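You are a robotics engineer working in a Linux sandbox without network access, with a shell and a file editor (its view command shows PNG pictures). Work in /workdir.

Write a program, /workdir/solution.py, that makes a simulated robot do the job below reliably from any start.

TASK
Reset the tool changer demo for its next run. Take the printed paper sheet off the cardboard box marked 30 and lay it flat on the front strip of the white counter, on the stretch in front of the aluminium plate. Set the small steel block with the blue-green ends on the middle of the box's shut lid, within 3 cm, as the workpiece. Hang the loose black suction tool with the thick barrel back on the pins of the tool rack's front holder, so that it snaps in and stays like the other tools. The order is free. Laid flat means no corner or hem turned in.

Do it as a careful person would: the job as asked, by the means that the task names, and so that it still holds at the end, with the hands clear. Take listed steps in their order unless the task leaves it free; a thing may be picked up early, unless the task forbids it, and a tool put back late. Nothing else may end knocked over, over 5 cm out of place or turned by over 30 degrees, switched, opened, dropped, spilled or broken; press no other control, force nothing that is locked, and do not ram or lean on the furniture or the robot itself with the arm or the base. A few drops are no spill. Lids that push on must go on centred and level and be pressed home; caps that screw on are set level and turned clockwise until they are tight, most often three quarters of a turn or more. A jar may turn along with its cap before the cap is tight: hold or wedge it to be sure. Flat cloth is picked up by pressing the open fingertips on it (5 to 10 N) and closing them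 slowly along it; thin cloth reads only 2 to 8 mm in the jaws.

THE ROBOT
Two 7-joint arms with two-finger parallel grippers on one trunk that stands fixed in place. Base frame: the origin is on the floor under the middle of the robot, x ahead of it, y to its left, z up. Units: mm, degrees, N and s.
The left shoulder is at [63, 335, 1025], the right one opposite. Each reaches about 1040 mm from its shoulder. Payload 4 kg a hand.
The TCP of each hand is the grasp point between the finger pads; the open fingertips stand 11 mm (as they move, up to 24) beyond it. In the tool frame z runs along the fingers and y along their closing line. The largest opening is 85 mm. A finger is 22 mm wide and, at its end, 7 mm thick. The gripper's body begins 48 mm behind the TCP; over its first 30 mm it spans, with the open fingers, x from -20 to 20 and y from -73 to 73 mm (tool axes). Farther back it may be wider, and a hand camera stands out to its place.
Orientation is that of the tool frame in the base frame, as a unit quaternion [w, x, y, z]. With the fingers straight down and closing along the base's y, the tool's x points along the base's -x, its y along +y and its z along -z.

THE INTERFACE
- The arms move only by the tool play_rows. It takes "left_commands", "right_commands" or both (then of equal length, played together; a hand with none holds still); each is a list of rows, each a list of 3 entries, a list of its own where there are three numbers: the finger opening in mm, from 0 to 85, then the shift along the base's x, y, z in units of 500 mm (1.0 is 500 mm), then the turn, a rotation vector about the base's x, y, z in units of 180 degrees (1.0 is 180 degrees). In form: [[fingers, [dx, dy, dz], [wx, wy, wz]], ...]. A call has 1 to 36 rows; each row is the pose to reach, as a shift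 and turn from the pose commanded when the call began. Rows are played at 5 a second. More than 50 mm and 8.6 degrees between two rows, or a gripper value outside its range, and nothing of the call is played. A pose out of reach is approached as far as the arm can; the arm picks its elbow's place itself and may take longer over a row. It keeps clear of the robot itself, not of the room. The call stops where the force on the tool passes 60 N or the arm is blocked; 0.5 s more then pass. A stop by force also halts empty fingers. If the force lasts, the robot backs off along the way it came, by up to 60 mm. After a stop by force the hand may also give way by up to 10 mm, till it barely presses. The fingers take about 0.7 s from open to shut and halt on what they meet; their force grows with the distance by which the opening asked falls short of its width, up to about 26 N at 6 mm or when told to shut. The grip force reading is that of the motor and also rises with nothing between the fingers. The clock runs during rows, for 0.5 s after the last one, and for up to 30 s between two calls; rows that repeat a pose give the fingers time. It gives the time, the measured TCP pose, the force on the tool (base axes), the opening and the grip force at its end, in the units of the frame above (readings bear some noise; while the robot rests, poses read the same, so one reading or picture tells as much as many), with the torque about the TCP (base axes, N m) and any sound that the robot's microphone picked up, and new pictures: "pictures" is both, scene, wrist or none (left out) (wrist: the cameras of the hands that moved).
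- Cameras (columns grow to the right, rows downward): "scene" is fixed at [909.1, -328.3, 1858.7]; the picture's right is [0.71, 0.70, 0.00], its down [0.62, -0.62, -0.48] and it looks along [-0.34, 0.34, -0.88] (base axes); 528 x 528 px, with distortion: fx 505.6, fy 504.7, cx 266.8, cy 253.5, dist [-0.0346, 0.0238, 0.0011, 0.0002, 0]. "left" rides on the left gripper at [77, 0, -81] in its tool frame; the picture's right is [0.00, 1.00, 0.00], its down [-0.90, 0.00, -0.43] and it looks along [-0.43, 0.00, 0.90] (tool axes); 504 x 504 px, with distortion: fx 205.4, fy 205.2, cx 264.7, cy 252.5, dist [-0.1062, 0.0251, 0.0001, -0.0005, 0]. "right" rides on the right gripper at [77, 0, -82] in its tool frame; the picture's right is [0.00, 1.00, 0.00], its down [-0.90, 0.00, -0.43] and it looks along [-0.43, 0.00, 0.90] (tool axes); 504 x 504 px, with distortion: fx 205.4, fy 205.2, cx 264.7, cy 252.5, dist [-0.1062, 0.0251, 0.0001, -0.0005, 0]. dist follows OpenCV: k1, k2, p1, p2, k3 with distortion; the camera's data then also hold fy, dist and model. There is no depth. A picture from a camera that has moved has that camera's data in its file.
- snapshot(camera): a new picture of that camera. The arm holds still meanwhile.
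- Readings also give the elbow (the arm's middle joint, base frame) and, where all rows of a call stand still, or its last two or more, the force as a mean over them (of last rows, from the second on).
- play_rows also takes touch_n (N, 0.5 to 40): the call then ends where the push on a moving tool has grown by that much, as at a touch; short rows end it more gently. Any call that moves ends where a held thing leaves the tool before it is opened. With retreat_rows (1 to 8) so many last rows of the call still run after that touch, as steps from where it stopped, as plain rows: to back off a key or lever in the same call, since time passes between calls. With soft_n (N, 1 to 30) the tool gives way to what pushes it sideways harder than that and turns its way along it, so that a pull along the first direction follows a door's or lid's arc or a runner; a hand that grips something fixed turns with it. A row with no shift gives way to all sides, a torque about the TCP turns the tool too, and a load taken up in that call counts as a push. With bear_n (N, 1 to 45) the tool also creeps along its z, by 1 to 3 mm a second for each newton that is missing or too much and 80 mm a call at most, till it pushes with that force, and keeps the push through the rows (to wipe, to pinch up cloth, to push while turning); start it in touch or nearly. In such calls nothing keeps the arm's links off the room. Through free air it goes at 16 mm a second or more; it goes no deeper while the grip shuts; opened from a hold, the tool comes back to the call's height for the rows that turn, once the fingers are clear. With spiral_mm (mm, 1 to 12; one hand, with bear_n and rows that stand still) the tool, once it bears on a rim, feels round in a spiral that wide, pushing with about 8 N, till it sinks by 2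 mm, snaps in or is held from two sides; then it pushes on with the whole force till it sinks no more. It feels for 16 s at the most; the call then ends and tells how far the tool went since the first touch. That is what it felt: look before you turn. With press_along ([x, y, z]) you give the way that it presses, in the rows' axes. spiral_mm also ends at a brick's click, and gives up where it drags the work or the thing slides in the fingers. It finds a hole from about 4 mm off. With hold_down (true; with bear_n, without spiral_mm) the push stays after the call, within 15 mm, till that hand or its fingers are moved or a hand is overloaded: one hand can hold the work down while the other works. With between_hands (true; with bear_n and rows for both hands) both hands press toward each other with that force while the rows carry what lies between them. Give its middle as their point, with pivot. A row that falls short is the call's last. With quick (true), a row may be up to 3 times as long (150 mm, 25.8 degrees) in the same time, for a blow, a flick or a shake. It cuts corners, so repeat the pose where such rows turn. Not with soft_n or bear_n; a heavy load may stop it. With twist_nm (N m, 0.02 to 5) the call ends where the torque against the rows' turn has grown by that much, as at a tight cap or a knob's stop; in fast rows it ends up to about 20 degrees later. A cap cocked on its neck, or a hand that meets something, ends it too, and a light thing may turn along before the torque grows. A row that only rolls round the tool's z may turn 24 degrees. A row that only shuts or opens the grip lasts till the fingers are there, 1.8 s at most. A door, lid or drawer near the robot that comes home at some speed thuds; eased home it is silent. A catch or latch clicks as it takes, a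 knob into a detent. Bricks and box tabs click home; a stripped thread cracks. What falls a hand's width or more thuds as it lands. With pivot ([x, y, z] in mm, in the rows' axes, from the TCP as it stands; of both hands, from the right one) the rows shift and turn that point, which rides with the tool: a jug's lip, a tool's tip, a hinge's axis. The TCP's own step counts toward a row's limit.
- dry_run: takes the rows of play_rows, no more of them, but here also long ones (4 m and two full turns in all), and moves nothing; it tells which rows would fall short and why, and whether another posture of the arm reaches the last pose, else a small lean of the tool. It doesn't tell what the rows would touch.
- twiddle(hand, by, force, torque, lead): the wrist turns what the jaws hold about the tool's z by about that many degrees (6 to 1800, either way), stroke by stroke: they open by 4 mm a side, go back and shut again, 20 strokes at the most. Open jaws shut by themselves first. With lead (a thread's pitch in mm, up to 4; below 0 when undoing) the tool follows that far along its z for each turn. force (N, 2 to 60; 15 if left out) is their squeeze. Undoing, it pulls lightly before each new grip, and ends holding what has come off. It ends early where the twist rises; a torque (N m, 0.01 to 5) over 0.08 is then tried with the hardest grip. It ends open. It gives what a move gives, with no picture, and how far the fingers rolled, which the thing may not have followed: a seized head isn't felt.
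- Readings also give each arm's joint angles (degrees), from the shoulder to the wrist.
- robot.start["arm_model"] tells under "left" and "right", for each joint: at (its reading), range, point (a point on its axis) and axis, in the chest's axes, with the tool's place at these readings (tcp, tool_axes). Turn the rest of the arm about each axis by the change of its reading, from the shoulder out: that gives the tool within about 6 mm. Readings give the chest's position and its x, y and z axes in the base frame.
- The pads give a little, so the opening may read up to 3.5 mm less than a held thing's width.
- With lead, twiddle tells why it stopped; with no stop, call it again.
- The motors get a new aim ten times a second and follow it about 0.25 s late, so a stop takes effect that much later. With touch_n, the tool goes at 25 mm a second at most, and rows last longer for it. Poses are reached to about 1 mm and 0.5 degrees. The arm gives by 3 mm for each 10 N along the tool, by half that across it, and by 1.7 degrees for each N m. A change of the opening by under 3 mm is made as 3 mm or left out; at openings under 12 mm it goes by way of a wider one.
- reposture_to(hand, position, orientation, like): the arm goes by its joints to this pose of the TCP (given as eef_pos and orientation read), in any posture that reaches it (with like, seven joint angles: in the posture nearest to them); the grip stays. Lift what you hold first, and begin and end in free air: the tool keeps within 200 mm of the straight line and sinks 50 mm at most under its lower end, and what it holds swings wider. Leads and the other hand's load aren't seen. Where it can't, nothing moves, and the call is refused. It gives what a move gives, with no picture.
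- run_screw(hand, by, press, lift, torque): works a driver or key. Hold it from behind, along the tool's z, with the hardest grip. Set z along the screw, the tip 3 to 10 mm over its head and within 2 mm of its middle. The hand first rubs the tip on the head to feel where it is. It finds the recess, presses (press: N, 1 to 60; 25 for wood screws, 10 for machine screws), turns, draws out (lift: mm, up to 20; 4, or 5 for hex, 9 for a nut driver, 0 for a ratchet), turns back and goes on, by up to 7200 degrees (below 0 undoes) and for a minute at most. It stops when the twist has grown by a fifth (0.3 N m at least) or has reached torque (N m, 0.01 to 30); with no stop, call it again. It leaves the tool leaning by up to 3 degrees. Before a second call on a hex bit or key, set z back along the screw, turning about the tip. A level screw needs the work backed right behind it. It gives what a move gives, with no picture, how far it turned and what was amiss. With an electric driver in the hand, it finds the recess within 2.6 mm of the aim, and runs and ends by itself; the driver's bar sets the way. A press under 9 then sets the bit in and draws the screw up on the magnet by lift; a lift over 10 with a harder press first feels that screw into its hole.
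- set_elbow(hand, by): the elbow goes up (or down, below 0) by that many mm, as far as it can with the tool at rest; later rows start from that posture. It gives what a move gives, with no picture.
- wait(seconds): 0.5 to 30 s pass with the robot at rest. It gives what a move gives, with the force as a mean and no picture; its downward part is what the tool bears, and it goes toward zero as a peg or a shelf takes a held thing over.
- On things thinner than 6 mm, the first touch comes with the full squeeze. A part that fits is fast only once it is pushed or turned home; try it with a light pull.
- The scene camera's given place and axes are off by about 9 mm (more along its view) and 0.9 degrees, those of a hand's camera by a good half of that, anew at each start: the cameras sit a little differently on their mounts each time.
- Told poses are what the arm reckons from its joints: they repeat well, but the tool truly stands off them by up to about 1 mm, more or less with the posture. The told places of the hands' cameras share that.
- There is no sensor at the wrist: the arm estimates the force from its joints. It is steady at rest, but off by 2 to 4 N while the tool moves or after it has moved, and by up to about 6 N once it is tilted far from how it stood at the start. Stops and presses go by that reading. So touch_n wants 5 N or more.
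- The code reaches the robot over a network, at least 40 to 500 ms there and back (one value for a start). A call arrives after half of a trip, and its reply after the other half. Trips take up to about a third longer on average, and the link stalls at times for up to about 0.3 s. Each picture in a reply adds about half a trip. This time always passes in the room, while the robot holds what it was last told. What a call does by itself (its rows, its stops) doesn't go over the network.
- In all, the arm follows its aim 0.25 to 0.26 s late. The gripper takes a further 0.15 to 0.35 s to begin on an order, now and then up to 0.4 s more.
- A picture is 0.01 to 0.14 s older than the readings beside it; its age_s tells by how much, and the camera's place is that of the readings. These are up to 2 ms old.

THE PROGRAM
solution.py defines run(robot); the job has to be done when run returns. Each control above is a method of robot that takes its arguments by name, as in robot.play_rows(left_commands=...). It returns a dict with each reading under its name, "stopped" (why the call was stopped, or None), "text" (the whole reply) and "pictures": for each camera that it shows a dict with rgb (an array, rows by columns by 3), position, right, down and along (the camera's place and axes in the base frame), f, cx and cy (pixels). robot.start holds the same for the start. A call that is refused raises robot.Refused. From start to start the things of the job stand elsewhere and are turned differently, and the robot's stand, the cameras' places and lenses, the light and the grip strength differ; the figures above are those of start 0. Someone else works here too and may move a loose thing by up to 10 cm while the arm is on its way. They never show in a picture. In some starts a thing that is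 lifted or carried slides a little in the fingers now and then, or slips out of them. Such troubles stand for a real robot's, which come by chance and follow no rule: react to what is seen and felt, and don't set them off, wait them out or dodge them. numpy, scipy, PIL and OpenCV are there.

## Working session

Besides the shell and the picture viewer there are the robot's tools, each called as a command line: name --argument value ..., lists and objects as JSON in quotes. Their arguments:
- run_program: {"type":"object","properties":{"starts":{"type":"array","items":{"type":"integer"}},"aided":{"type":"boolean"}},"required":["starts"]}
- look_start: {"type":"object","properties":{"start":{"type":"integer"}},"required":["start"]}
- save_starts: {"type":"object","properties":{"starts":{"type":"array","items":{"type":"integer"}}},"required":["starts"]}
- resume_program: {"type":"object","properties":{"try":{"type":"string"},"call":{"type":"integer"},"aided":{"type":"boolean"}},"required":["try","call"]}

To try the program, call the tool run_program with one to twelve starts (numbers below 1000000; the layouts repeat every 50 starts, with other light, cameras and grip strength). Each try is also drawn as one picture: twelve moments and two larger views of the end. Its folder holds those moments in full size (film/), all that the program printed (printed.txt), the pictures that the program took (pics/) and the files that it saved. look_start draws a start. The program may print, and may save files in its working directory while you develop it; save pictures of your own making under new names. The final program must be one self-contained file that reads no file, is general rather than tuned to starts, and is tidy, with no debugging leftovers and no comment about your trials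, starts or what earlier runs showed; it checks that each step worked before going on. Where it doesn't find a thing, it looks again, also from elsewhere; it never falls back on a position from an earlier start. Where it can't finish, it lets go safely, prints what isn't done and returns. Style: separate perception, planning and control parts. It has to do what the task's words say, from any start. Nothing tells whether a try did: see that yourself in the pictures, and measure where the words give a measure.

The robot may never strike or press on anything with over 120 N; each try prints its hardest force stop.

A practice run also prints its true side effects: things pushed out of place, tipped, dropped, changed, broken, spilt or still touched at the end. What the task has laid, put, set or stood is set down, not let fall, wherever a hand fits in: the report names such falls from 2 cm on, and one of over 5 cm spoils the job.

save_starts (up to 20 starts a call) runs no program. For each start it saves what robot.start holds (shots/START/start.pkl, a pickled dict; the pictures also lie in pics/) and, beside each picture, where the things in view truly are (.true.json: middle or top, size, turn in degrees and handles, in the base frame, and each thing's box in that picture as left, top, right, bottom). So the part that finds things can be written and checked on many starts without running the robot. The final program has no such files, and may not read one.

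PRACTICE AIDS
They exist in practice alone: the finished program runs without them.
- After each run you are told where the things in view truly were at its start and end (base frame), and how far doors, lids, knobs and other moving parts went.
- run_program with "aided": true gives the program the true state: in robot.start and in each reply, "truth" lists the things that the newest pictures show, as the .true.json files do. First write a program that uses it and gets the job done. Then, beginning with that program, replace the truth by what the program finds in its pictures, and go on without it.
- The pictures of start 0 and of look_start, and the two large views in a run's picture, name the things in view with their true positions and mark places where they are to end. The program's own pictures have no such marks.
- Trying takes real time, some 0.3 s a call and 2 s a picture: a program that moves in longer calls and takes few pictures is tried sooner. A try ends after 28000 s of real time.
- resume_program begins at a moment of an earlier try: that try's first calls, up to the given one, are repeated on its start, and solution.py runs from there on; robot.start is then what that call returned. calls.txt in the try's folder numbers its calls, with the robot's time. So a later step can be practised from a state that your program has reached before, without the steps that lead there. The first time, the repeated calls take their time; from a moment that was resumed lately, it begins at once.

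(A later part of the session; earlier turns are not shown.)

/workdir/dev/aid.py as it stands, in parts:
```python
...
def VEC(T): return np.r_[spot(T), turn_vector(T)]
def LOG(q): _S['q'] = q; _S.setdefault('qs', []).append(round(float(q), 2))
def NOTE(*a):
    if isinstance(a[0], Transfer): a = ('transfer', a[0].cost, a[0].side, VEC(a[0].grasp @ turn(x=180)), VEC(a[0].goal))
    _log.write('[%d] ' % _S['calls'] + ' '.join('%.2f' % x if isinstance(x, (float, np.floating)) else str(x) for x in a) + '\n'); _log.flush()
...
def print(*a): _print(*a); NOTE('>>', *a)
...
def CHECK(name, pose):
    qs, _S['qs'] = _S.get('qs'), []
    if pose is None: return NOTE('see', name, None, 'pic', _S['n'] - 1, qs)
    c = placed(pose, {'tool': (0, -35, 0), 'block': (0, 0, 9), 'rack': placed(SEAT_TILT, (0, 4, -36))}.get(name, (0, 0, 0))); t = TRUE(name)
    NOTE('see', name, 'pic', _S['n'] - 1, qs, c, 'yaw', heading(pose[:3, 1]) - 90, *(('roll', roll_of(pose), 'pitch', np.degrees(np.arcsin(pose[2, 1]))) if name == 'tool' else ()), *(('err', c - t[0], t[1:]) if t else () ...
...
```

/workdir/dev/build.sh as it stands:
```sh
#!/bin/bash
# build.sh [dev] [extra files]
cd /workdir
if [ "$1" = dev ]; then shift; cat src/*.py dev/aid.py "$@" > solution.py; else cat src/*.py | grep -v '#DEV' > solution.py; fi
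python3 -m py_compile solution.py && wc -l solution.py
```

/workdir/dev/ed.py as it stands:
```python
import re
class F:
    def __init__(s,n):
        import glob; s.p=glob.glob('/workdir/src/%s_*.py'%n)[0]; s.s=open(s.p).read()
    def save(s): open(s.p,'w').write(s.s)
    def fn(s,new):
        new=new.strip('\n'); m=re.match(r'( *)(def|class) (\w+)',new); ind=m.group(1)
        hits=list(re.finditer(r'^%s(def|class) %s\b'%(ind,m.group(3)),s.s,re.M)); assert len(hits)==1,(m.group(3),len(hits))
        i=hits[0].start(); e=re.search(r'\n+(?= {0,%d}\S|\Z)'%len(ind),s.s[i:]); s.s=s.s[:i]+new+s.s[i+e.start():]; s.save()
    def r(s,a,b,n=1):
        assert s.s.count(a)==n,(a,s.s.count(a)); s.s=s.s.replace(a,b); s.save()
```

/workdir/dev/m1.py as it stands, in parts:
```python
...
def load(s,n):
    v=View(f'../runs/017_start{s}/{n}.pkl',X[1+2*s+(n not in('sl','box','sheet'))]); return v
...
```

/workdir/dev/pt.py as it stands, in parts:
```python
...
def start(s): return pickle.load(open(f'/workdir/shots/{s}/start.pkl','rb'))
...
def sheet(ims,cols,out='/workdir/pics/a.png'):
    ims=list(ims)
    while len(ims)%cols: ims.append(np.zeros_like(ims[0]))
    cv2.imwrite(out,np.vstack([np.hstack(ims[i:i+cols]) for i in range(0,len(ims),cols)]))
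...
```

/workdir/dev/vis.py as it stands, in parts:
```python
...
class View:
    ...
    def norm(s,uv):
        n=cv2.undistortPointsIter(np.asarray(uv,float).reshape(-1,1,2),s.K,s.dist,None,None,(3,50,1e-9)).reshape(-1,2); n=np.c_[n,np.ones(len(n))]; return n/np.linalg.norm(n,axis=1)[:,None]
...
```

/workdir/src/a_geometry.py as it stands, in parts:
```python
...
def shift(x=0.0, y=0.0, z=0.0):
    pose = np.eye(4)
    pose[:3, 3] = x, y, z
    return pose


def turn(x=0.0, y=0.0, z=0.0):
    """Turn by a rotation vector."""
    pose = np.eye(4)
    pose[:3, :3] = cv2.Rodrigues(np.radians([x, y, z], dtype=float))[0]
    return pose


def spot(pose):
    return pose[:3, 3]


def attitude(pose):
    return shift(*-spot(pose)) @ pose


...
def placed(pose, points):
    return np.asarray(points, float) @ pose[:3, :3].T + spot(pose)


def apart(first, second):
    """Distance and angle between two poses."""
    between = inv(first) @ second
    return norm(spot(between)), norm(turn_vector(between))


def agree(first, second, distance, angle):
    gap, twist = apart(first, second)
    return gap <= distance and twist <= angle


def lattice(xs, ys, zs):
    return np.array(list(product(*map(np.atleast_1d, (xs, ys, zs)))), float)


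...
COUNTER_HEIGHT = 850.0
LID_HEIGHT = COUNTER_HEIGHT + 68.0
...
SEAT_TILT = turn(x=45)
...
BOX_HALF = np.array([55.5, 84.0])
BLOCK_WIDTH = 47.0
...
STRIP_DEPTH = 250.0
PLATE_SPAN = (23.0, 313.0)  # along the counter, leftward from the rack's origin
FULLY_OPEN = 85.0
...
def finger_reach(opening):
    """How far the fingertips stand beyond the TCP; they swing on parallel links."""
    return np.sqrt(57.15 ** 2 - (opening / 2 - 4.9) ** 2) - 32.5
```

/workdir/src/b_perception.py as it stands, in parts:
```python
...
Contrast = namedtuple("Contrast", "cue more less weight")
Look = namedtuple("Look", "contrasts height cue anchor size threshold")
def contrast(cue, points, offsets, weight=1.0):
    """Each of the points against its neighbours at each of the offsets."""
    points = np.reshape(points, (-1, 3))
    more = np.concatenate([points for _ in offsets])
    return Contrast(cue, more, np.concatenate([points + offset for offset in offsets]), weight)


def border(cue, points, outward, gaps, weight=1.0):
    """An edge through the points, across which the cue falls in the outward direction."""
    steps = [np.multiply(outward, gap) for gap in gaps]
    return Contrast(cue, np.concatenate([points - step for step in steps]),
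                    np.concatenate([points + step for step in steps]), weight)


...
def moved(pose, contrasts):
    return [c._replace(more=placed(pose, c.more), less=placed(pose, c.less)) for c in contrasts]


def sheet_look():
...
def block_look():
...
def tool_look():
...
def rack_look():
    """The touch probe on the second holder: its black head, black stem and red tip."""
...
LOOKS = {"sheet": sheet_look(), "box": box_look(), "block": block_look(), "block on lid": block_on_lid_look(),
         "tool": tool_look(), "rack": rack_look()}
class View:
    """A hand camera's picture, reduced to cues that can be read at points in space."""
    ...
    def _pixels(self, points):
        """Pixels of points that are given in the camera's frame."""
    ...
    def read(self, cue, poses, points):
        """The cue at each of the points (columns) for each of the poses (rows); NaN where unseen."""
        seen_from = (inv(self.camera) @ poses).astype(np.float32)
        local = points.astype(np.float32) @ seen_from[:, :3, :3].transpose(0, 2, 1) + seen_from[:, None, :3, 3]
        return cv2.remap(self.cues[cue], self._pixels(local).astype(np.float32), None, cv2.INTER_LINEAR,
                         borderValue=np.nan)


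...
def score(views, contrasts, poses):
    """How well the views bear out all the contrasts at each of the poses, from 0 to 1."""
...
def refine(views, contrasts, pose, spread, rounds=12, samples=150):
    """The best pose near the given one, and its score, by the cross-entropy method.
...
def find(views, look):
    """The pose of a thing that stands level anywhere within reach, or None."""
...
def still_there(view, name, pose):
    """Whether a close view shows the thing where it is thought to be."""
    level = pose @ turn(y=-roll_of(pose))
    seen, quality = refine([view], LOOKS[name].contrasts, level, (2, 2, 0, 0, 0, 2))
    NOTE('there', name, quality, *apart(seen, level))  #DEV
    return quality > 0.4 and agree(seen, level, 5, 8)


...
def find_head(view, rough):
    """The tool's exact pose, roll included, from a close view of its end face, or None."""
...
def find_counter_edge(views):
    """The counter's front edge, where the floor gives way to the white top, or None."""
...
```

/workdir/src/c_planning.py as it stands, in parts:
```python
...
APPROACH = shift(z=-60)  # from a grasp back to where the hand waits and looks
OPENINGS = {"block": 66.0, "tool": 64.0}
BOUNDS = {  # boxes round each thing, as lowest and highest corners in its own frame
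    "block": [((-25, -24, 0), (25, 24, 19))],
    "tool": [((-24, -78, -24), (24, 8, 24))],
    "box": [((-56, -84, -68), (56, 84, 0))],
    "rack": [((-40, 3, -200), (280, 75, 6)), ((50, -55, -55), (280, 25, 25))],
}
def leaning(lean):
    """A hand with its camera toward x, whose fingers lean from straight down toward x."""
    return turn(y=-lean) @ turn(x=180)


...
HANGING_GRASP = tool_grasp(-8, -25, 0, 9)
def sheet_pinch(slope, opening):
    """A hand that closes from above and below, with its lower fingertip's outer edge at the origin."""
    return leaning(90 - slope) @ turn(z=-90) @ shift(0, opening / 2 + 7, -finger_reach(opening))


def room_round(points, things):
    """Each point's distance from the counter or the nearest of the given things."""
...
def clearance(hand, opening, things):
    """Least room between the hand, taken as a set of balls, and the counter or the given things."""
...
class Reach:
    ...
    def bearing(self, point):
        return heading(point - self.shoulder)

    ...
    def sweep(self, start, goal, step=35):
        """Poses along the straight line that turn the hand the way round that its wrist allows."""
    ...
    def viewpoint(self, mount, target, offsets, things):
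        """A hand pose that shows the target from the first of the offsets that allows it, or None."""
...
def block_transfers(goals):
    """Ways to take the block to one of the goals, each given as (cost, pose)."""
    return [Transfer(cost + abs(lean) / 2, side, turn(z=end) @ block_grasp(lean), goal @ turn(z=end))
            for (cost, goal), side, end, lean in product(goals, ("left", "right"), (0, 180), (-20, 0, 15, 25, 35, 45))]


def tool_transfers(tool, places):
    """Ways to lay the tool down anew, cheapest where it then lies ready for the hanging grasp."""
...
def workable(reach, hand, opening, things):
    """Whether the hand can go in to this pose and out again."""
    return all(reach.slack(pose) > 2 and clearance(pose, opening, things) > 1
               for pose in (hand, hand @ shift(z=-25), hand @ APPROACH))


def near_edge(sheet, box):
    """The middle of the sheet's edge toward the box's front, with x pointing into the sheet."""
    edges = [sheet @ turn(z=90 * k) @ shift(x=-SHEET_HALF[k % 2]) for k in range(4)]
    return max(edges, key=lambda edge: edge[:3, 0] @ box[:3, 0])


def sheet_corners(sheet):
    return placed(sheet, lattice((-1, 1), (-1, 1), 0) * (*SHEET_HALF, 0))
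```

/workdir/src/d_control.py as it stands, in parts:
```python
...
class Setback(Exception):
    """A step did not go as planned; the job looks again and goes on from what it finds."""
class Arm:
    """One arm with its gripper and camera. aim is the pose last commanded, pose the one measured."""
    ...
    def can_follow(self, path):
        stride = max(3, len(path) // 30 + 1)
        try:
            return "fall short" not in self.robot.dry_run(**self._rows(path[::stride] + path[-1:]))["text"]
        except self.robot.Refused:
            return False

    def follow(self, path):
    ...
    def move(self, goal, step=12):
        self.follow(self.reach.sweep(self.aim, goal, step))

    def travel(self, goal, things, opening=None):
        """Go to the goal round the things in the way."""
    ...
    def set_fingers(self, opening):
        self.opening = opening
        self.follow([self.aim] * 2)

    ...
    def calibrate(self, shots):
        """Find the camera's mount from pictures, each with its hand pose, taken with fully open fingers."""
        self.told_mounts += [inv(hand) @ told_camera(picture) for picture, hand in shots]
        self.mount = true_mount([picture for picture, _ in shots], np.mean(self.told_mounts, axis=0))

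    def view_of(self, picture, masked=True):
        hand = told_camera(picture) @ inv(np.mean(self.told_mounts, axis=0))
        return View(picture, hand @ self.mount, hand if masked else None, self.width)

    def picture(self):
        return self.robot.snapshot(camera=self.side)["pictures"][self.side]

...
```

View /workdir/pics/a.png

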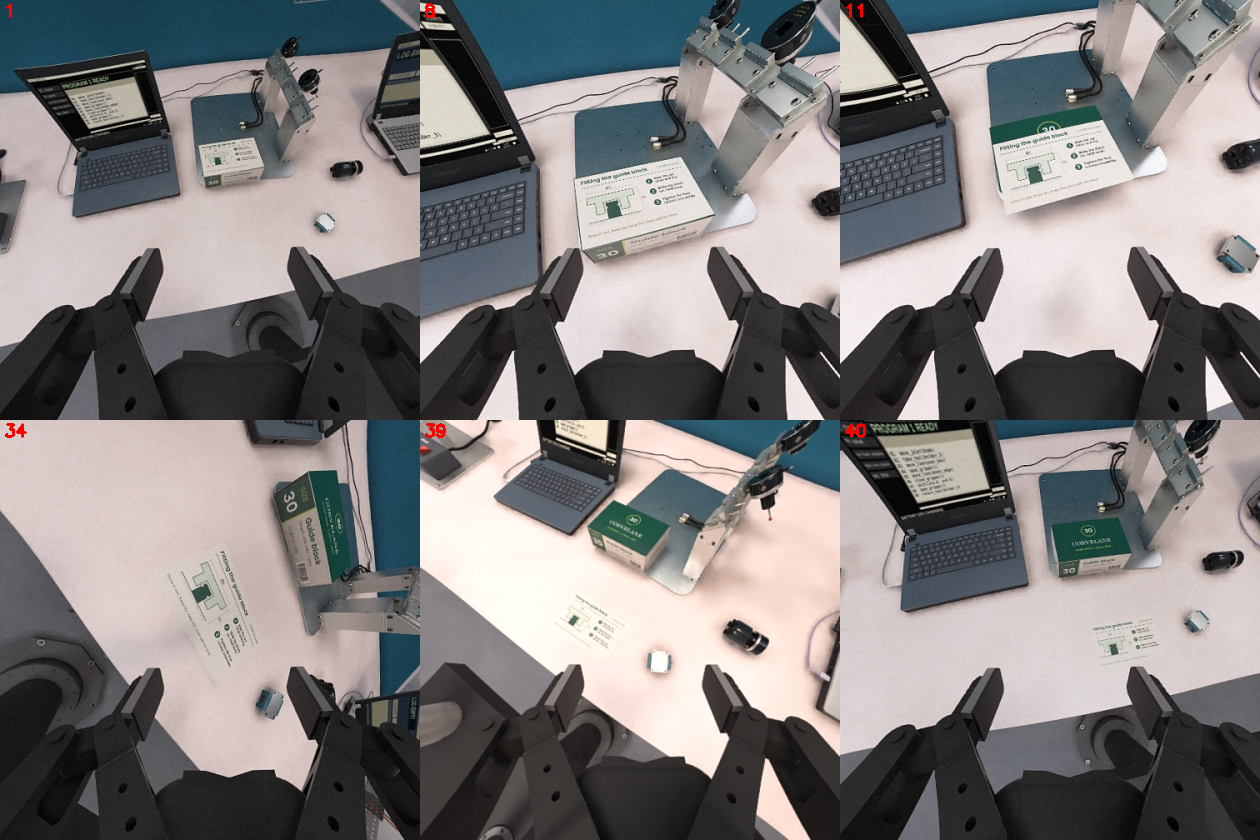

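```bash
cd /workdir && python3 - <<'E'
import pickle,json,glob
d=pickle.load(open('runs/018_start16/v40.pkl','rb'))
for k,v in d['truth'].items(): print(k,{a:b for a,b in v.items() if a not in('name','box','boxes')})
d=pickle.load(open('runs/018_start16/v01.pkl','rb'))
for k,v in d['truth'].items():
    if 'laptop' in k: print(k,v)
E
cat dev/e5.py | head -80
```

```text
printed paper sheet {'centre': [505.0, 99.0, 850.0], 'corners': [[559.0, 17.0, 850.0], [558.0, 182.0, 851.0], [451.0, 181.0, 850.0], [452.0, 16.0, 853.0]], 'top_z': 853.0, 'own_corners': [[451.0, 181.0, 850.0], [452.0, 16.0, 853.0], [559.0, 17.0, 850.0], [558.0, 182.0, 851.0]], 'lies_open': 1.0}
counter front strip {'top': [505.0, 170.0, 850.0], 'size': [1120.0, 250.0], 'yaw': -90.0}
small sample block {'centre': [521.0, -83.0, 859.0], 'size': [50.0, 47.0, 19.0], 'yaw': -62.0, 'tilt': 0, 'foot_top_z': [850.0, 869.0]}
box top {'top': [745.0, 145.0, 918.0], 'size': [168.0, 111.0], 'yaw': -90.0}
front tool holder {'centre': [773.0, -40.0, 1028.0], 'size': [14.0, 51.0, 57.0], 'yaw': 87.0, 'tilt': 45, 'foot_top_z': [1003.0, 1052.0]}
white cardboard box lid {'centre': [741.0, 145.0, 916.0], 'handles': [[692.0, 145.0, 917.0]], 'moves': 'turns', 'axis': [0.0, 1.0, 0.0], 'pivot': [801.0, 146.0, 918.0], 'now': -0.0, 'shut_open': [0.0, 165.0]}
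demo flyer {'centre': [485.0, -630.0, 850.0], 'corners': [[570.0, -533.0, 850.0], [422.0, -518.0, 850.0], [400.0, -727.0, 850.0], [548.0, -742.0, 850.0]], 'top_z': 850.0, 'own_corners': [[400.0, -727.0, 850.0], [548.0, -742.0, 850.0], [570.0, -533.0, 850.0], [422.0, -518.0, 850.0]], 'lies_open': 1.0}
white cardboard box {'centre': [745.0, 145.0, 886.0], 'size': [168.0, 111.0, 61.0], 'yaw': -90.0, 'tilt': 0, 'foot_top_z': [856.0, 917.0]}
grey laptop network plug {'centre': [695.0, -427.0, 862.0], 'size': [13.0, 10.0, 40.0], 'yaw': 1.0, 'tilt': 90, 'foot_top_z': [857.0, 867.0]}
dark laptop right key {'centre': [772.0, 338.0, 868.0], 'handles': [[772.0, 338.0, 869.0]], 'moves': 'slides', 'axis': [0.0, 0.0, -1.0], 'now': -0.0, 'shut_open': [0.0, 2.0]}
suction tool {'centre': [670.0, -216.0, 874.0], 'size': [85.0, 48.0, 48.0], 'yaw': -90.0, 'tilt': 1, 'foot_top_z': [849.0, 899.0]}
dark laptop down key {'centre': [771.0, 356.0, 868.0], 'handles': [[771.0, 356.0, 869.0]], 'moves': 'slides', 'axis': [0.0, 0.0, -1.0], 'now': -0.0, 'shut_open': [0.0, 2.0]}
dark laptop up key {'centre': [770.0, 374.0, 868.0], 'handles': [[770.0, 374.0, 869.0]], 'moves': 'slides', 'axis': [0.0, 0.0, -1.0], 'now': -0.0, 'shut_open': [0.0, 2.0]}
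dark laptop left key {'centre': [770.0, 392.0, 868.0], 'handles': [[770.0, 392.0, 869.0]], 'moves': 'slides', 'axis': [0.0, 0.0, -1.0], 'now': -0.0, 'shut_open': [0.0, 2.0]}
dark laptop end key {'centre': [791.0, 339.0, 868.0], 'handles': [[791.0, 339.0, 869.0]], 'moves': 'slides', 'axis': [0.0, 0.0, -1.0], 'now': -0.0, 'shut_open': [0.0, 2.0]}
grey laptop ctrl key {'centre': [722.0, -462.0, 873.0], 'handles': [[722.0, -462.0, 874.0]], 'moves': 'slides', 'axis': [0.0, 0.0, -1.0], 'now': -0.0, 'shut_open': [0.0, 2.0]}
def lean(l,az=0):
    Z=rot([0,0,1],az); l=np.radians(l); return Z@frame([np.sin(l),0,-np.cos(l)],[np.cos(l),0,np.sin(l)])
def run(robot):
    L=Arm(robot,'left'); R=Arm(robot,'right'); T0=dict(R.truth)
    H=np.array(T0['front tool holder']['centre']); T=H+[-103,-176,-154]; B=H+[-27,185,-110]; b=T0['small sample block']
    L.swing([450,200,1200],lean(45,-10)); R.swing([450,-250,1200],lean(45,10)); L.snap('sl'); R.snap('sr')
    G=lean(50); L.swing(B+[-150,0,60],G); L.snap('box')
    G=lean(35); L.swing(B-G[:,2]*80,G,60); L.snap('sheet')
    L.swing([400,350,1200],lean(35),85)
    Y=rot([0,0,1],-3); Pn=H+Y@[0,-18,12]
    G=lean(50,15); R.swing(Pn+[-130,-20,160]-G@CAMP,G); R.snap('rack')
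    for n,(c,l,az) in enumerate([([-45,-5,85],35,10),([-45,35,80],35,0),([-50,-40,75],35,30),([-85,0,55],55,10)]):
        G=lean(l,az); R.go(Pn+c-G@CAMP,G,hold=2); R.snap('pin%d'%n)
    R.go(R.cp+[-100,0,30])
    G=lean(35,5); R.swing(T+[-50,0,200]-G@CAMP,G); R.snap('tool')
    Bt=rot([0,0,1],180); p,G=grasp(T+35*Bt[:,1],Bt,-5,30,52,14)
    R.swing(p-70*G[:,2],G,70); R.snap('face'); R.tr('suction tool')
    R.swing([450,-250,1100],lean(25),85)
    az=(b['yaw']+90)%180-90; G=lean(20 if abs(az)<50 else 0,az); c=np.array(b['centre'])
    R.swing(c-85*G[:,2],G,68); R.snap('block'); print(b['centre'],b['yaw']); R.tr('small sample block')
```

```bash
cd /workdir && cat >> dev/pt.py <<'E'
def rv(run,n):
    d=pickle.load(open(glob.glob(f'/workdir/runs/{run}*/v{n:02d}.pkl')[0],'rb')); v=View(d['picture'],d['camera'],d['hand'],d['opening']); v.truth=d['truth']; return v
def plan(v,pose,hx,hy,k=3):
    xs=np.arange(hx,-hx,-1/k); ys=np.arange(hy,-hy,-1/k); X,Y=np.meshgrid(xs,ys,indexing='ij')
    P=v._pixels(placed(inv(v.camera)@pose,np.stack([X,Y,0*X],-1).reshape(-1,3))).reshape(*X.shape,2).astype(np.float32)
    return cv2.remap(np.ascontiguousarray(v.picture['rgb'][...,::-1]),P,None,cv2.INTER_CUBIC)
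E
cat > dev/t7.py <<'E'
exec(open('/workdir/dev/pt.py').read())
B=shift(745,145,918)
sheet([plan(rv('018',n),B,80,105,2) for n in (8,10,11,39,40,41)],3)
def tri(obs):
    def f(p): return np.concatenate([v._pixels(placed(inv(v.camera),p))-np.array(q)*504/420 for v,q in obs])
    r=least_squares(f,[900,400,1000]); return r.x,r.fun
a,b=rv('018',1),rv('018',40)
print(tri([(a,(143,57)),(b,(1000-840,423-420))]))
print(tri([(a,(167,137)),(b,(1024-840,531-420))]))
print(tri([(a,(180,199)),(b,(1028-840,593-420))]))
print(tri([(a,(72,216)),(b,(902-840,610-420))]))
E
python3 dev/t7.py
```

```text
(array([1401.44,  366.81,  876.17]), array([12.55,  1.94, -9.99, -0.63]))
(array([1121.84,  346.84,  628.82]), array([ 8.58,  3.42, -7.52, -2.94]))
(array([707.76, 320.34, 775.11]), array([ 0.48,  0.4 , -0.41, -0.34]))
(array([688.08, 656.61, 837.56]), array([ 0.4 , -0.46, -0.34,  0.41]))
```

View /workdir/pics/a.png

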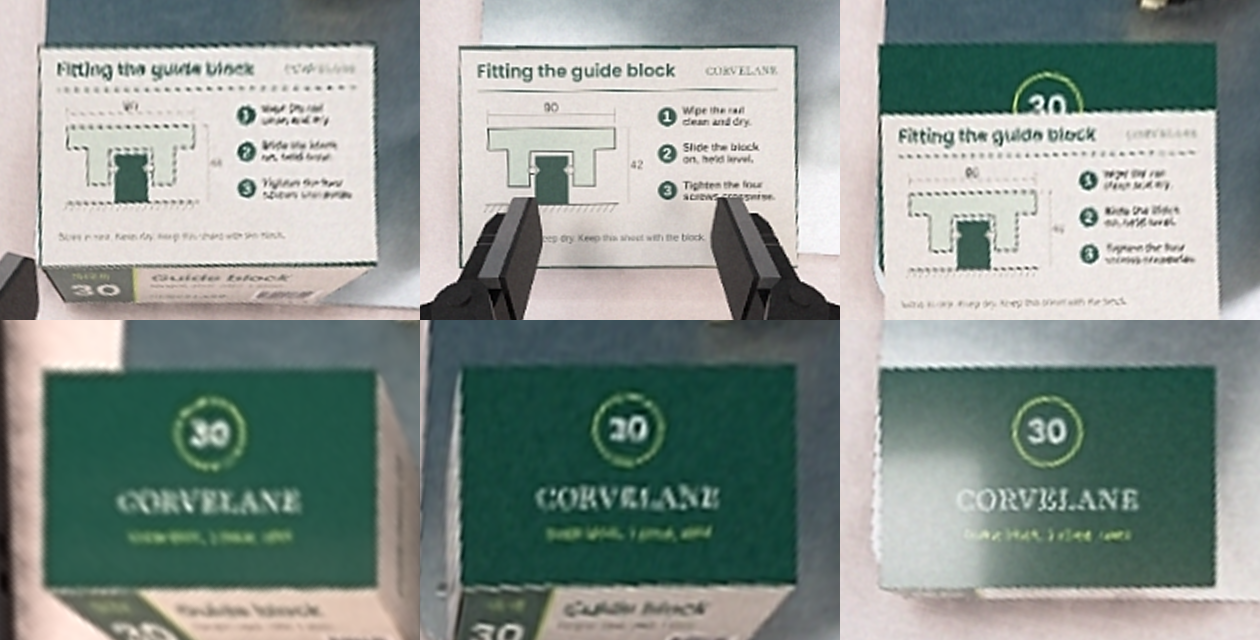

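```bash
cd /workdir/dev && python3 - <<'E'
from ed import F
a=F('a')
a.r("from itertools import product","from itertools import chain, product")
b=F('b')
b.fn('''
def box_look():
    """The dark green lid."""
    across, along = np.linspace(-0.9, 0.9, 8) * BOX_HALF[:, None]
    half = [border("pine", lattice(BOX_HALF[0], along, 0), (1, 0, 0), (2, 6, 14)),
            border("pine", lattice(across, BOX_HALF[1], 0), (0, 1, 0), (2, 6, 14))]
    return Look(half + moved(turn(z=180), half), LID_HEIGHT, "pine", (0, 0, 0), 30, 0.4)
''')
b.fn('''
def block_on_lid_look():
    """On the dark green lid the block shows as a gap in the green."""
    across = (-15, -5, 5, 15)
    end = lattice(21, (-10, -3, 3, 10), 17.5)
    one_end = [
        Contrast("pine", lattice(40, across, 10), lattice(20, across, 19), 1),
        border("pine", lattice(across, 23.5, 19), (0, -1, 0), (3, 8, 14)),
        contrast("blue", end, [(12, 0, -10), (-12, 0, 0)], 0.5),
    ]
    return Look(one_end + moved(turn(z=180), one_end), LID_HEIGHT, "blue", (0, 0, 19), 14, 0.4)
''')
b.r('''            "blue": 6''','''            "pine": 10 * np.maximum(green - np.maximum(red, blue), 0) / (grey + 0.2),
            "blue": 6''')
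b.r('''LOOKS = {"sheet": sheet_look(), "box": box_look(), "block": block_look(), "block on lid": block_on_lid_look(),
         "tool": tool_look(), "rack": rack_look()}''','''LOOKS = {"sheet": sheet_look(), "sheet on lid": sheet_look()._replace(height=LID_HEIGHT), "box": box_look(),
         "block": block_look(), "block on lid": block_on_lid_look(), "tool": tool_look(), "rack": rack_look()}''')
b.r('''def find_holder(''','''def find_box_under(view, sheet):
    """The box's pose from the strip of lid that shows behind the sheet, or None where none shows."""
    side = lattice(BOX_HALF[0] - np.array([4, 8, 12, 16]), BOX_HALF[1], 0)
    contrasts = [LOOKS["box"].contrasts[0], border("pine", side, (0, 1, 0), (2, 6, 14)),
                 border("pine", side * (1, -1, 1), (0, -1, 0), (2, 6, 14))]
    seeds = np.array([shift(*spot(sheet)) @ turn(z=angle) @ shift(x, y)
                      for angle, x, y in lattice(range(-30, 31, 5), range(0, 70, 5), range(-70, 71, 7))])
    pose, quality = refine([view], contrasts, seeds[score([view], contrasts, seeds).argmax()], (3, 3, 0, 0, 0, 2))
    LOG(quality)  #DEV
    return pose if quality > 0.4 else None


def find_holder(''')
c=F('c')
c.r('''    "rack": [((-40, 3, -200), (280, 75, 6)), ((50, -55, -55), (280, 25, 25))],
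''','''    "rack": [((-40, 3, -200), (280, 75, 6)), ((50, -55, -55), (280, 25, 25)),  # frame and tools
             ((-140, 375, -200), (300, 800, -175)), ((60, 360, -200), (300, 800, 60)),  # a laptop on either side
             ((-140, -800, -200), (300, -370, -175)), ((40, -800, -200), (300, -350, 60))],
''')
c.fn('''
def carry_path(reach, name, grasp, start, goal, things):
    """A way for the hand that keeps the held thing low over the counter as long as it can, or None."""
    (low, high), = BOUNDS[name]
    load = placed(inv(grasp), lattice(*np.linspace(low, high, 4).T))
    for rise, back in product((0, 30, 60, 90), (110, 160)):
        level = min(start[2, 3], goal[2, 3]) + rise
        first, last = (way_to_level(end, level, back) for end in (start, goal))
        stops = first + last[::-1]
        path = [pose for leg in zip(stops, stops[1:]) for pose in reach.sweep(*leg, step=18)]
        if all(clearance(pose, BLOCK_WIDTH, things) > 3 and room_round(placed(pose, load), things).min() > 5
               for pose in path):
            return path
    return None
''')
c.r('''def carry_path(''','''def way_to_level(hand, level, back):
    """Stops that take the hand to a height; where it has far to sink, it first draws back."""
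    rise = level - hand[2, 3]
    return [hand, shift(z=rise) @ hand] if rise > -30 else [hand, shift(x=-back) @ hand, shift(-back, 0, rise) @ hand]


def carry_path(''')
c.r("rolls = (-35, -20, -8, 0, 8, 20, 35)","rolls = (-35, -20, -10, -5, 0, 5, 10, 20, 35)")
c.r("3 * max(0, abs(new_roll - 20) - 12)","3 * abs(new_roll - 9)")
d=F('d')
d.fn('''
    def ease_open(self, opening):
        """Open in small steps with pauses, so that a round thing is not set rolling."""
        for width in np.arange(self.width - 3, opening, 3.5):
            self.opening = max(width, 0)
            self.follow([self.aim] * 8)
        self.set_fingers(opening)
''')
d.r('''    def lag(''','''    def is_holding(self):
        return self.width > self.opening + 12

    def lag(''')
E
cat > /workdir/src/e_job.py <<'E'
class Workplace:
    """Both arms and what they have seen: looks for things and moves them about."""

    def __init__(self, robot):
        self.arms = {side: Arm(robot, side) for side in ("left", "right")}
        self.start_shots = {side: (robot.start["pictures"][side], arm.pose) for side, arm in self.arms.items()}
        self.things = {}
        self.strip = None  # the middle of the front strip, in front of the plate
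        self.engaged = None  # the arm whose hand is down at a thing or holds it
        self.load = None  # what it holds: its name, the grasp and where it was taken from

    def others(self, *names):
        return {name: pose for name, pose in self.things.items() if name in BOUNDS and name not in names}

    def park(self, arm):
        home = shift(400, 380 * arm.reach.outward, COUNTER_HEIGHT + 300) @ leaning(25)
        if not agree(arm.aim, home, 5, 5):
            arm.travel(home, self.others(), FULLY_OPEN)

    def park_both(self):
        for arm in self.arms.values():
            self.park(arm)
        return True

    def use(self, side):
        """The arm on that side, with the other one out of its way."""
        for arm in self.arms.values():
            if arm.side != side:
                self.park(arm)
        return self.arms[side]

    # ---- looking

    def survey(self):
        """Calibrate the hand cameras, get a first idea of where things are, and find the strip."""
        views = []
        for arm in self.arms.values():
            side = arm.reach.outward
            overview = shift(450, 225 * side, COUNTER_HEIGHT + 350) @ turn(z=-10 * side) @ leaning(45)
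            arm.travel(overview, self.others(), FULLY_OPEN)
            shots = [self.start_shots[arm.side], (arm.picture(), arm.pose)]
            arm.calibrate(shots)
            views += [arm.view_of(picture) for picture, _ in shots]
        for name, look in (("rack", "rack"), ("tool", "tool"), ("block", "block"),
                           ("sheet", "sheet on lid"), ("box", "sheet on lid")):
            pose = find(views, LOOKS[look]._replace(threshold=0.3))
            CHECK(name, pose)  #DEV
            if pose is not None:
                self.things[name] = pose
        rack = self.measure_rack()
        for views in chain([views], ([view] for view in self.views_along_counter())):
            edge = find_counter_edge(views)
            if edge is not None:
                self.strip = edge @ shift(12 + STRIP_DEPTH / 2, placed(inv(edge), spot(rack))[1] + np.mean(PLATE_SPAN))
                return True
        raise Setback("the counter's edge is not to be seen")

    def look_at(self, target, offsets, side):
        """A view of the target from the first of the offsets that the hand can reach, or None."""
        arm = self.arms[side]
        goal = arm.reach.viewpoint(arm.mount, target, offsets, self.others())
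        if goal is None:
            return None
        self.use(side).travel(goal, self.others(), FULLY_OPEN)
        return arm.look()

    def look_down_on(self, target, distance, slants):
        for side in ("left", "right") if target[1] > 0 else ("right", "left"):
            facing = turn(z=self.arms[side].reach.bearing(target))
            view = self.look_at(target, [placed(facing @ turn(y=-slant), (0, 0, distance)) for slant in slants], side)
            if view is not None:
                return view
        return None

    def views_along_counter(self):
        stations = [(560, y) for y in (-520, -260, -10, 250)] + [(760, y) for y in (130, -130, -330)]
        return filter(None, (self.look_down_on(np.array([x, y, COUNTER_HEIGHT + 100]), 300, (20, 35, 50))
                             for x, y in stations))

    def likely_places(self, name, looks):
        """Where the thing was last seen, then wherever a search along the counter shows its like."""
        if name in self.things:
            yield self.things[name]
            yield shift(-50, -40, 50) @ self.things[name]
        for view in self.views_along_counter():
            yield from (pose for pose in (find([view], LOOKS[look]) for look in looks) if pose is not None)

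    def locate(self, name, looks, slants=(15, 30, 45, 60)):
        """Where the thing is now: its pose, which of the looks it has, and the close view that shows it."""
        for guess in self.likely_places(name, looks):
            view = self.look_down_on(spot(guess), 230, slants)
            for look in looks if view else []:
                pose = find([view], LOOKS[look])
                if pose is not None and apart(pose, guess)[0] < 150:
                    self.things[name] = pose
                    CHECK(name, pose)  #DEV
                    return pose, look, view
        raise Setback(f"the {name} is nowhere to be seen")

    def measure_rack(self):
        """The rack's exact pose, from over its left side, where the pins stand against the counter."""
        rack, _, _ = self.locate("rack", ["rack"], slants=(35, 50))
        views = []
        for offset in ((-85, 55, 90), (-35, 40, 75), (-55, 70, 55)):
            offsets = [placed(attitude(rack), offset) - (back, 0, 0) for back in (0, 15, 30, 50)]
            views += filter(None, [self.look_at(placed(rack, (0, 20, -20)), offsets, "right")])
            rack = find_holder(views, rack) if views else None
            if rack is None:
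                raise Setback("the front holder's pins are not to be seen")
            self.things["rack"] = rack
            CHECK("rack", rack)  #DEV
        return rack

    def clear_place(self, along, side):
        """A place on the front strip, turned to suit the arm on that side."""
        point = placed(self.strip, (0, along, 0))
        return shift(*point) @ turn(z=self.arms[side].reach.bearing(point))

    # ---- handling

    def choose(self, name, options):
        """The cheapest of the transfers that an arm can do."""
        things, opening = self.others(name), OPENINGS[name]
        for option in sorted(options, key=lambda option: option.cost):
            arm = self.arms[option.side]
            pick, place = self.things[name] @ option.grasp, option.goal @ option.grasp
            if workable(arm.reach, pick, opening, things) and workable(arm.reach, place, opening, things):
                if arm.can_follow(arm.reach.sweep(arm.aim, pick) + arm.reach.sweep(pick, place)):
                    return option
        raise Setback(f"no hand can take the {name} where it lies")

    def grip(self, name, arm, grasp):
        """From the approach pose: go in, unless the fingers come down on something, and shut them."""
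        self.engaged, self.load = arm, (name, grasp, self.things[name])
        arm.move(self.things[name] @ grasp, step=8)
        NOTE('in', *apart(arm.aim, arm.pose))  #DEV
        if not agree(arm.aim, arm.pose, 4, 4):
            raise Setback(f"the fingers met something on their way to the {name}")
        arm.set_fingers(0)
        NOTE('grip', arm.width)  #DEV
        self.check_grip(name, arm)

    def pick(self, name, arm, grasp):
        """Grip the thing, if a last look shows it still in its place, and lift it a little."""
        pose = self.things[name]
        arm.travel(pose @ grasp @ APPROACH, self.others(), OPENINGS[name])
        if not still_there(arm.look(), f"{name} on lid" if pose[2, 3] > LID_HEIGHT - 5 else name, pose):
            raise Setback(f"the {name} is no longer where it was")
        self.grip(name, arm, grasp)
        arm.move(HOVER @ arm.aim, step=6)
        self.check_grip(name, arm)

    @staticmethod
    def check_grip(name, arm):
        if not 41 < arm.width < 51:
            raise Setback(f"the {name} is not in the fingers")

    def carry(self, name, arm, grasp, goal):
        """Take a held thing to the goal, no higher than the things on the way call for."""
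        path = carry_path(arm.reach, name, grasp, arm.aim, goal @ grasp, self.others(name))
        if path is None:
            raise Setback(f"no free way for the {name}")
        try:
            arm.follow(path)
        finally:
            last_held = arm.aim @ inv(grasp)
            self.things[name] = shift(z=LOOKS[name].height - last_held[2, 3]) @ last_held

    def transfer(self, name, options):
        option = self.choose(name, options)
        NOTE(option)  #DEV
        arm = self.use(option.side)
        self.pick(name, arm, option.grasp)
        self.carry(name, arm, option.grasp, HOVER @ option.goal)
        self.check_grip(name, arm)
        self.set_down(name, arm, option.goal)

    def set_down(self, name, arm, goal):
        """Lower the thing till it is felt to rest, then let go and draw back."""
        for _ in range(16):
            arm.move(shift(z=-2) @ arm.aim)
            if arm.lag((0, 0, -1)) > 1.4:
                break
        else:
            raise Setback(f"there is nothing under the {name} to set it on")
        NOTE('down', (arm.aim @ inv(self.load[1]))[2, 3] - goal[2, 3], arm.lag((0, 0, -1)))  #DEV
        arm.ease_open(min(arm.width + 17, FULLY_OPEN))
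        self.things[name] = goal
        self.draw_back(arm, arm.aim @ APPROACH)

    def draw_back(self, arm, pose):
        self.engaged = self.load = None
        arm.move(pose, step=8)

    def recover(self):
        """After a setback: put back what a hand still holds, and draw that hand clear."""
        arm = self.engaged
        if self.load and arm.is_holding():
            name, grasp, origin = self.load
            if not agree(arm.aim, origin @ grasp, 20, 5):
                self.carry(name, arm, grasp, HOVER @ origin)
            self.set_down(name, arm, origin)
        elif arm:
            self.draw_back(arm, shift(z=15) @ arm.aim @ APPROACH)


class SheetStep:
    """Slide the sheet over the box's front, take it by the overhang and lay it on the strip."""

    goal = "the sheet is laid flat on the counter's front strip"

    def __init__(self, place):
        self.place = place

    def advance(self):
        place = self.place
        sheet, look, view = place.locate("sheet", ["sheet on lid", "sheet"], slants=(40, 50, 60))
        if look == "sheet" and self.in_place(sheet):
            return True
        if self.block_in_the_way():
            place.locate("block", ["block"])
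            if self.block_in_the_way():
                place.transfer("block", block_transfers(BlockStep(place).stopovers()))
        elif look == "sheet":
            self.slide(sheet, look, spot(place.strip) - spot(sheet))
        else:
            box = find_box_under(view, sheet)
            CHECK("box", box)  #DEV
            if box is None:
                box = shift(*spot(sheet)) @ attitude(near_edge(sheet, place.strip))
            place.things["box"] = box
            edge = near_edge(sheet, box)
            overhang = -placed(inv(box), spot(edge))[0] - BOX_HALF[0]
            NOTE('overhang', overhang)  #DEV
            if overhang < 22:
                self.slide(sheet, look, (overhang - 39) * box[:3, 0])
            else:
                self.lay_down(edge, apart(edge, sheet)[0])
        return False

    def in_place(self, sheet):
        corners = np.abs(placed(inv(self.place.strip), sheet_corners(sheet)))
        return np.all(corners[:, :2] < (STRIP_DEPTH / 2 - 15, np.ptp(PLATE_SPAN) / 2 - 10))

    def block_in_the_way(self):
        if "block" not in self.place.things:
            return True
        _, along, height = placed(inv(self.place.strip), spot(self.place.things["block"]))
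        return height < 10 and -135 < along < 165

    def slide(self, sheet, look, way):
        """Press two fingertips on the sheet's middle and draw it along."""
        arm, opening = self.place.use("left"), 60
        press = shift(*spot(sheet)) @ attitude(self.place.strip) @ leaning(35) @ shift(8, 0, -finger_reach(opening))
        arm.travel(press @ APPROACH, self.place.others(), opening)
        if not still_there(arm.look(), look, sheet):
            raise Setback("the sheet is no longer where it was")
        self.place.engaged = arm
        arm.move(shift(z=8) @ press)
        arm.move(shift(z=-1) @ press, step=3)
        NOTE('press', arm.lag((0, 0, -1)))  #DEV
        arm.move(shift(z=np.clip(arm.lag((0, 0, -1)) - 7, -7, 3)) @ arm.aim, step=2)
        arm.move(shift(*way) @ arm.aim, step=4)
        self.place.things["sheet"] = shift(*way) @ sheet
        self.place.draw_back(arm, shift(z=30) @ arm.aim)

    def lay_down(self, edge, half_length):
        arm = self.place.use("left")
        pinch = edge @ shift(12, 0, -6) @ sheet_pinch(26, 0)
        arm.travel(shift(*-45 * edge[:3, 0]) @ shift(z=5) @ pinch, self.place.others(), 36)
        self.place.engaged = arm
        arm.move(pinch, step=8)
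        arm.set_fingers(0)
        NOTE('pinch', arm.width)  #DEV
        landing = self.place.strip @ shift(5 - half_length, 0, 3)
        self.place.things["sheet"] = self.place.strip
        arm.move(shift(-10, 0, 25) @ pinch, step=8)
        arm.move(shift(z=90) @ landing @ shift(x=20) @ sheet_pinch(26, 0), step=15)
        arm.move(shift(z=40) @ landing @ shift(x=10) @ sheet_pinch(26, 0), step=8)
        arm.move(landing @ sheet_pinch(40, 0), step=5)
        for slope, opening in ((40, 16), (50, 24), (60, 30), (70, 30), (80, 30)):
            arm.opening = opening
            arm.move(landing @ shift(x=20 - slope / 2) @ sheet_pinch(slope, opening), step=2)
        arm.move(landing @ shift(-60, 0, 2) @ sheet_pinch(80, 30), step=5)
        self.place.draw_back(arm, shift(z=60) @ arm.aim)


class BlockStep:
    """Set the block on the middle of the lid, by way of a stop on the counter if one grasp won't do."""

    goal = "the block is set on the middle of the box's lid"

    def __init__(self, place):
        self.place = place

    def stopovers(self):
        """Places beside the sheet's stretch from which the left hand can take the block to the box."""
        stops = [self.place.clear_place(along, "left") for along in (-190, 210)]
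        return [(100 + apart(stop, self.place.things["block"])[0] / 10, stop) for stop in stops]

    def advance(self):
        place = self.place
        box, _, _ = place.locate("box", ["box"], slants=(40, 50, 60))
        block, _, _ = place.locate("block", ["block", "block on lid"])
        if apart(block, box)[0] < 15:
            return True
        facing = shift(*spot(box)) @ attitude(place.strip)
        on_lid = [(abs(yaw) / 5, facing @ turn(z=yaw)) for yaw in range(-45, 46, 15)]
        place.transfer("block", block_transfers(on_lid + self.stopovers()))
        return False


class ToolStep:
    """Turn the tool on the counter till it can be taken by its head, then push it onto the pins."""

    goal = "the suction tool is snapped onto the rack's front holder"

    def __init__(self, place):
        self.place = place
        self.at_rack = False

    def advance(self):
        place, arm = self.place, self.place.arms["right"]
        seat = place.things["rack"] @ SEAT_TILT
        if self.at_rack:
            tool = self.inspect(seat, [(-70, 110, 40), (-90, 100, 50), (-120, 100, 50)])
            if tool is not None and agree(tool, seat, 3.5, 4.5):
                return True
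            if tool is not None and agree(tool, seat, 15, 15):
                self.push_home(arm, tool, seat)
                return False
            self.at_rack = False
        rough, _, _ = place.locate("tool", ["tool"])
        tool = self.inspect(rough, [(0, 115, 90), (-40, 95, 100), (40, 95, 100), (0, 70, 120)])
        if tool is not None and workable(arm.reach, tool @ HANGING_GRASP, OPENINGS["tool"], place.others("tool")):
            place.things["tool"] = tool
            self.hang(place.use("right"), seat)
        else:
            tool = place.things["tool"] = rough if tool is None else tool
            place.transfer("tool", tool_transfers(tool, [place.clear_place(-300, "right")]))
        return False

    def inspect(self, rough, offsets):
        """The tool's exact pose from a look at its end face, or None."""
        view = self.place.look_at(spot(rough), placed(attitude(rough), offsets), "right")
        tool = None if view is None else find_head(view, rough)
        CHECK("tool", tool)  #DEV
        return tool

    def hang(self, arm, seat):
        self.place.pick("tool", arm, HANGING_GRASP)
        self.see_held(arm)
        self.place.carry("tool", arm, HANGING_GRASP, seat @ shift(z=40))
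        self.at_rack, before_pins = True, arm.aim
        try:
            self.snap_in(arm, seat, self.feel_for_pins(arm, seat, self.line_up(arm, seat)))
        except Setback:
            arm.move(before_pins, step=4)
            raise
        self.let_go(arm, seat)

    def push_home(self, arm, tool, seat):
        """Take hold of a tool that hangs loose on the pins and snap it in."""
        arm.travel(tool @ HANGING_GRASP @ APPROACH, self.place.others(), 58)
        self.place.grip("tool", arm, HANGING_GRASP)
        try:
            self.snap_in(arm, seat, seat @ HANGING_GRASP)
        finally:
            self.let_go(arm, seat)

    def let_go(self, arm, seat):
        arm.ease_open(58)
        self.place.things["tool"] = seat
        self.place.draw_back(arm, arm.aim @ APPROACH)

    @staticmethod
    def see_held(arm):
        """The exact pose of the tool in the hand."""
        expected = arm.pose @ inv(HANGING_GRASP)
        tool = find_head(arm.look(masked=False), expected)
        CHECK("tool", tool)  #DEV
        if tool is None or not agree(tool, expected, 12, 15):
            raise Setback("the tool has shifted in the fingers")
        NOTE('in hand', VEC(inv(expected) @ tool))  #DEV
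        return tool

    def line_up(self, arm, seat):
        """Bring the holes just before the pins by sight; gives the hand pose that would seat the tool."""
        ready = seat @ shift(z=18)
        for _ in range(4):
            tool = self.see_held(arm)
            grasp, miss = inv(tool) @ arm.aim, placed(inv(ready), spot(tool))
            NOTE('ready', VEC(inv(ready) @ tool))  #DEV
            if norm(miss[:2]) < 0.7 and agree(tool, ready, 2.5, 1.2):
                break
            arm.move(ready @ grasp, step=5)
        return seat @ grasp

    @staticmethod
    def feel_for_pins(arm, seat, home):
        """Bear lightly on the pins' tips and circle till they enter; gives the corrected seating pose."""
        def at(x, y, out):
            return shift(*seat[:3, :3] @ (x, y, out)) @ home

        arm.move(at(0, 0, 9.5), step=1.5)
        for radius in (0, 1.2, 2.2, 3.2, 4.2):
            if radius:
                arm.follow([at(radius * np.cos(a), radius * np.sin(a), 9.5) for a in np.linspace(0, 2 * np.pi, 16)]
                           + [at(0, 0, 9.5)])
            x, y, out = (spot(arm.pose) - spot(home)) @ seat[:3, :3]
            NOTE('feel', radius, x, y, out)  #DEV
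            if out < 11.5:
                return at(x, y, 0)
        raise Setback("the pins did not find the tool's holes")

    def snap_in(self, arm, seat, home):
        """Push ever harder, by aiming the springy arm beyond the seat, till the catch is heard."""
        for beyond in (0, 12, 18, 22, 26, 32):
            arm.move(shift(*-beyond * seat[:3, 2]) @ home, step=2)
            NOTE('push', beyond, arm.lag(-seat[:3, 2]) - beyond)  #DEV
            if "snap" in arm.text or "click" in arm.text:
                break
        arm.move(home, step=3)
        tool = self.see_held(arm)
        NOTE('seated', VEC(inv(seat) @ tool))  #DEV
        if not agree(tool, seat, 5, 6):
            raise Setback("the tool did not go onto the pins")


def pursue(place, advance, attempts):
    """Repeat a step's look-and-act cycle till it sees its goal reached."""
    for _ in range(attempts):
        try:
            place.recover()
            if advance():
                return True
        except Setback as setback:
            print(f"Setback: {setback}.")
    return False


def run(robot):
    place = Workplace(robot)
    steps = [SheetStep(place), BlockStep(place), ToolStep(place)]
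    done = [False] * len(steps)
    if pursue(place, place.survey, 3):
        for attempts in (9, 5):  # the second round checks that everything still holds
            done = [pursue(place, step.advance, attempts) for step in steps]
    pursue(place, place.park_both, 3)
    for step, reached in zip(steps, done):
        print(("Done: " if reached else "Not done: ") + step.goal)
E
cd /workdir && dev/build.sh dev
```

```text
1273 solution.py
```

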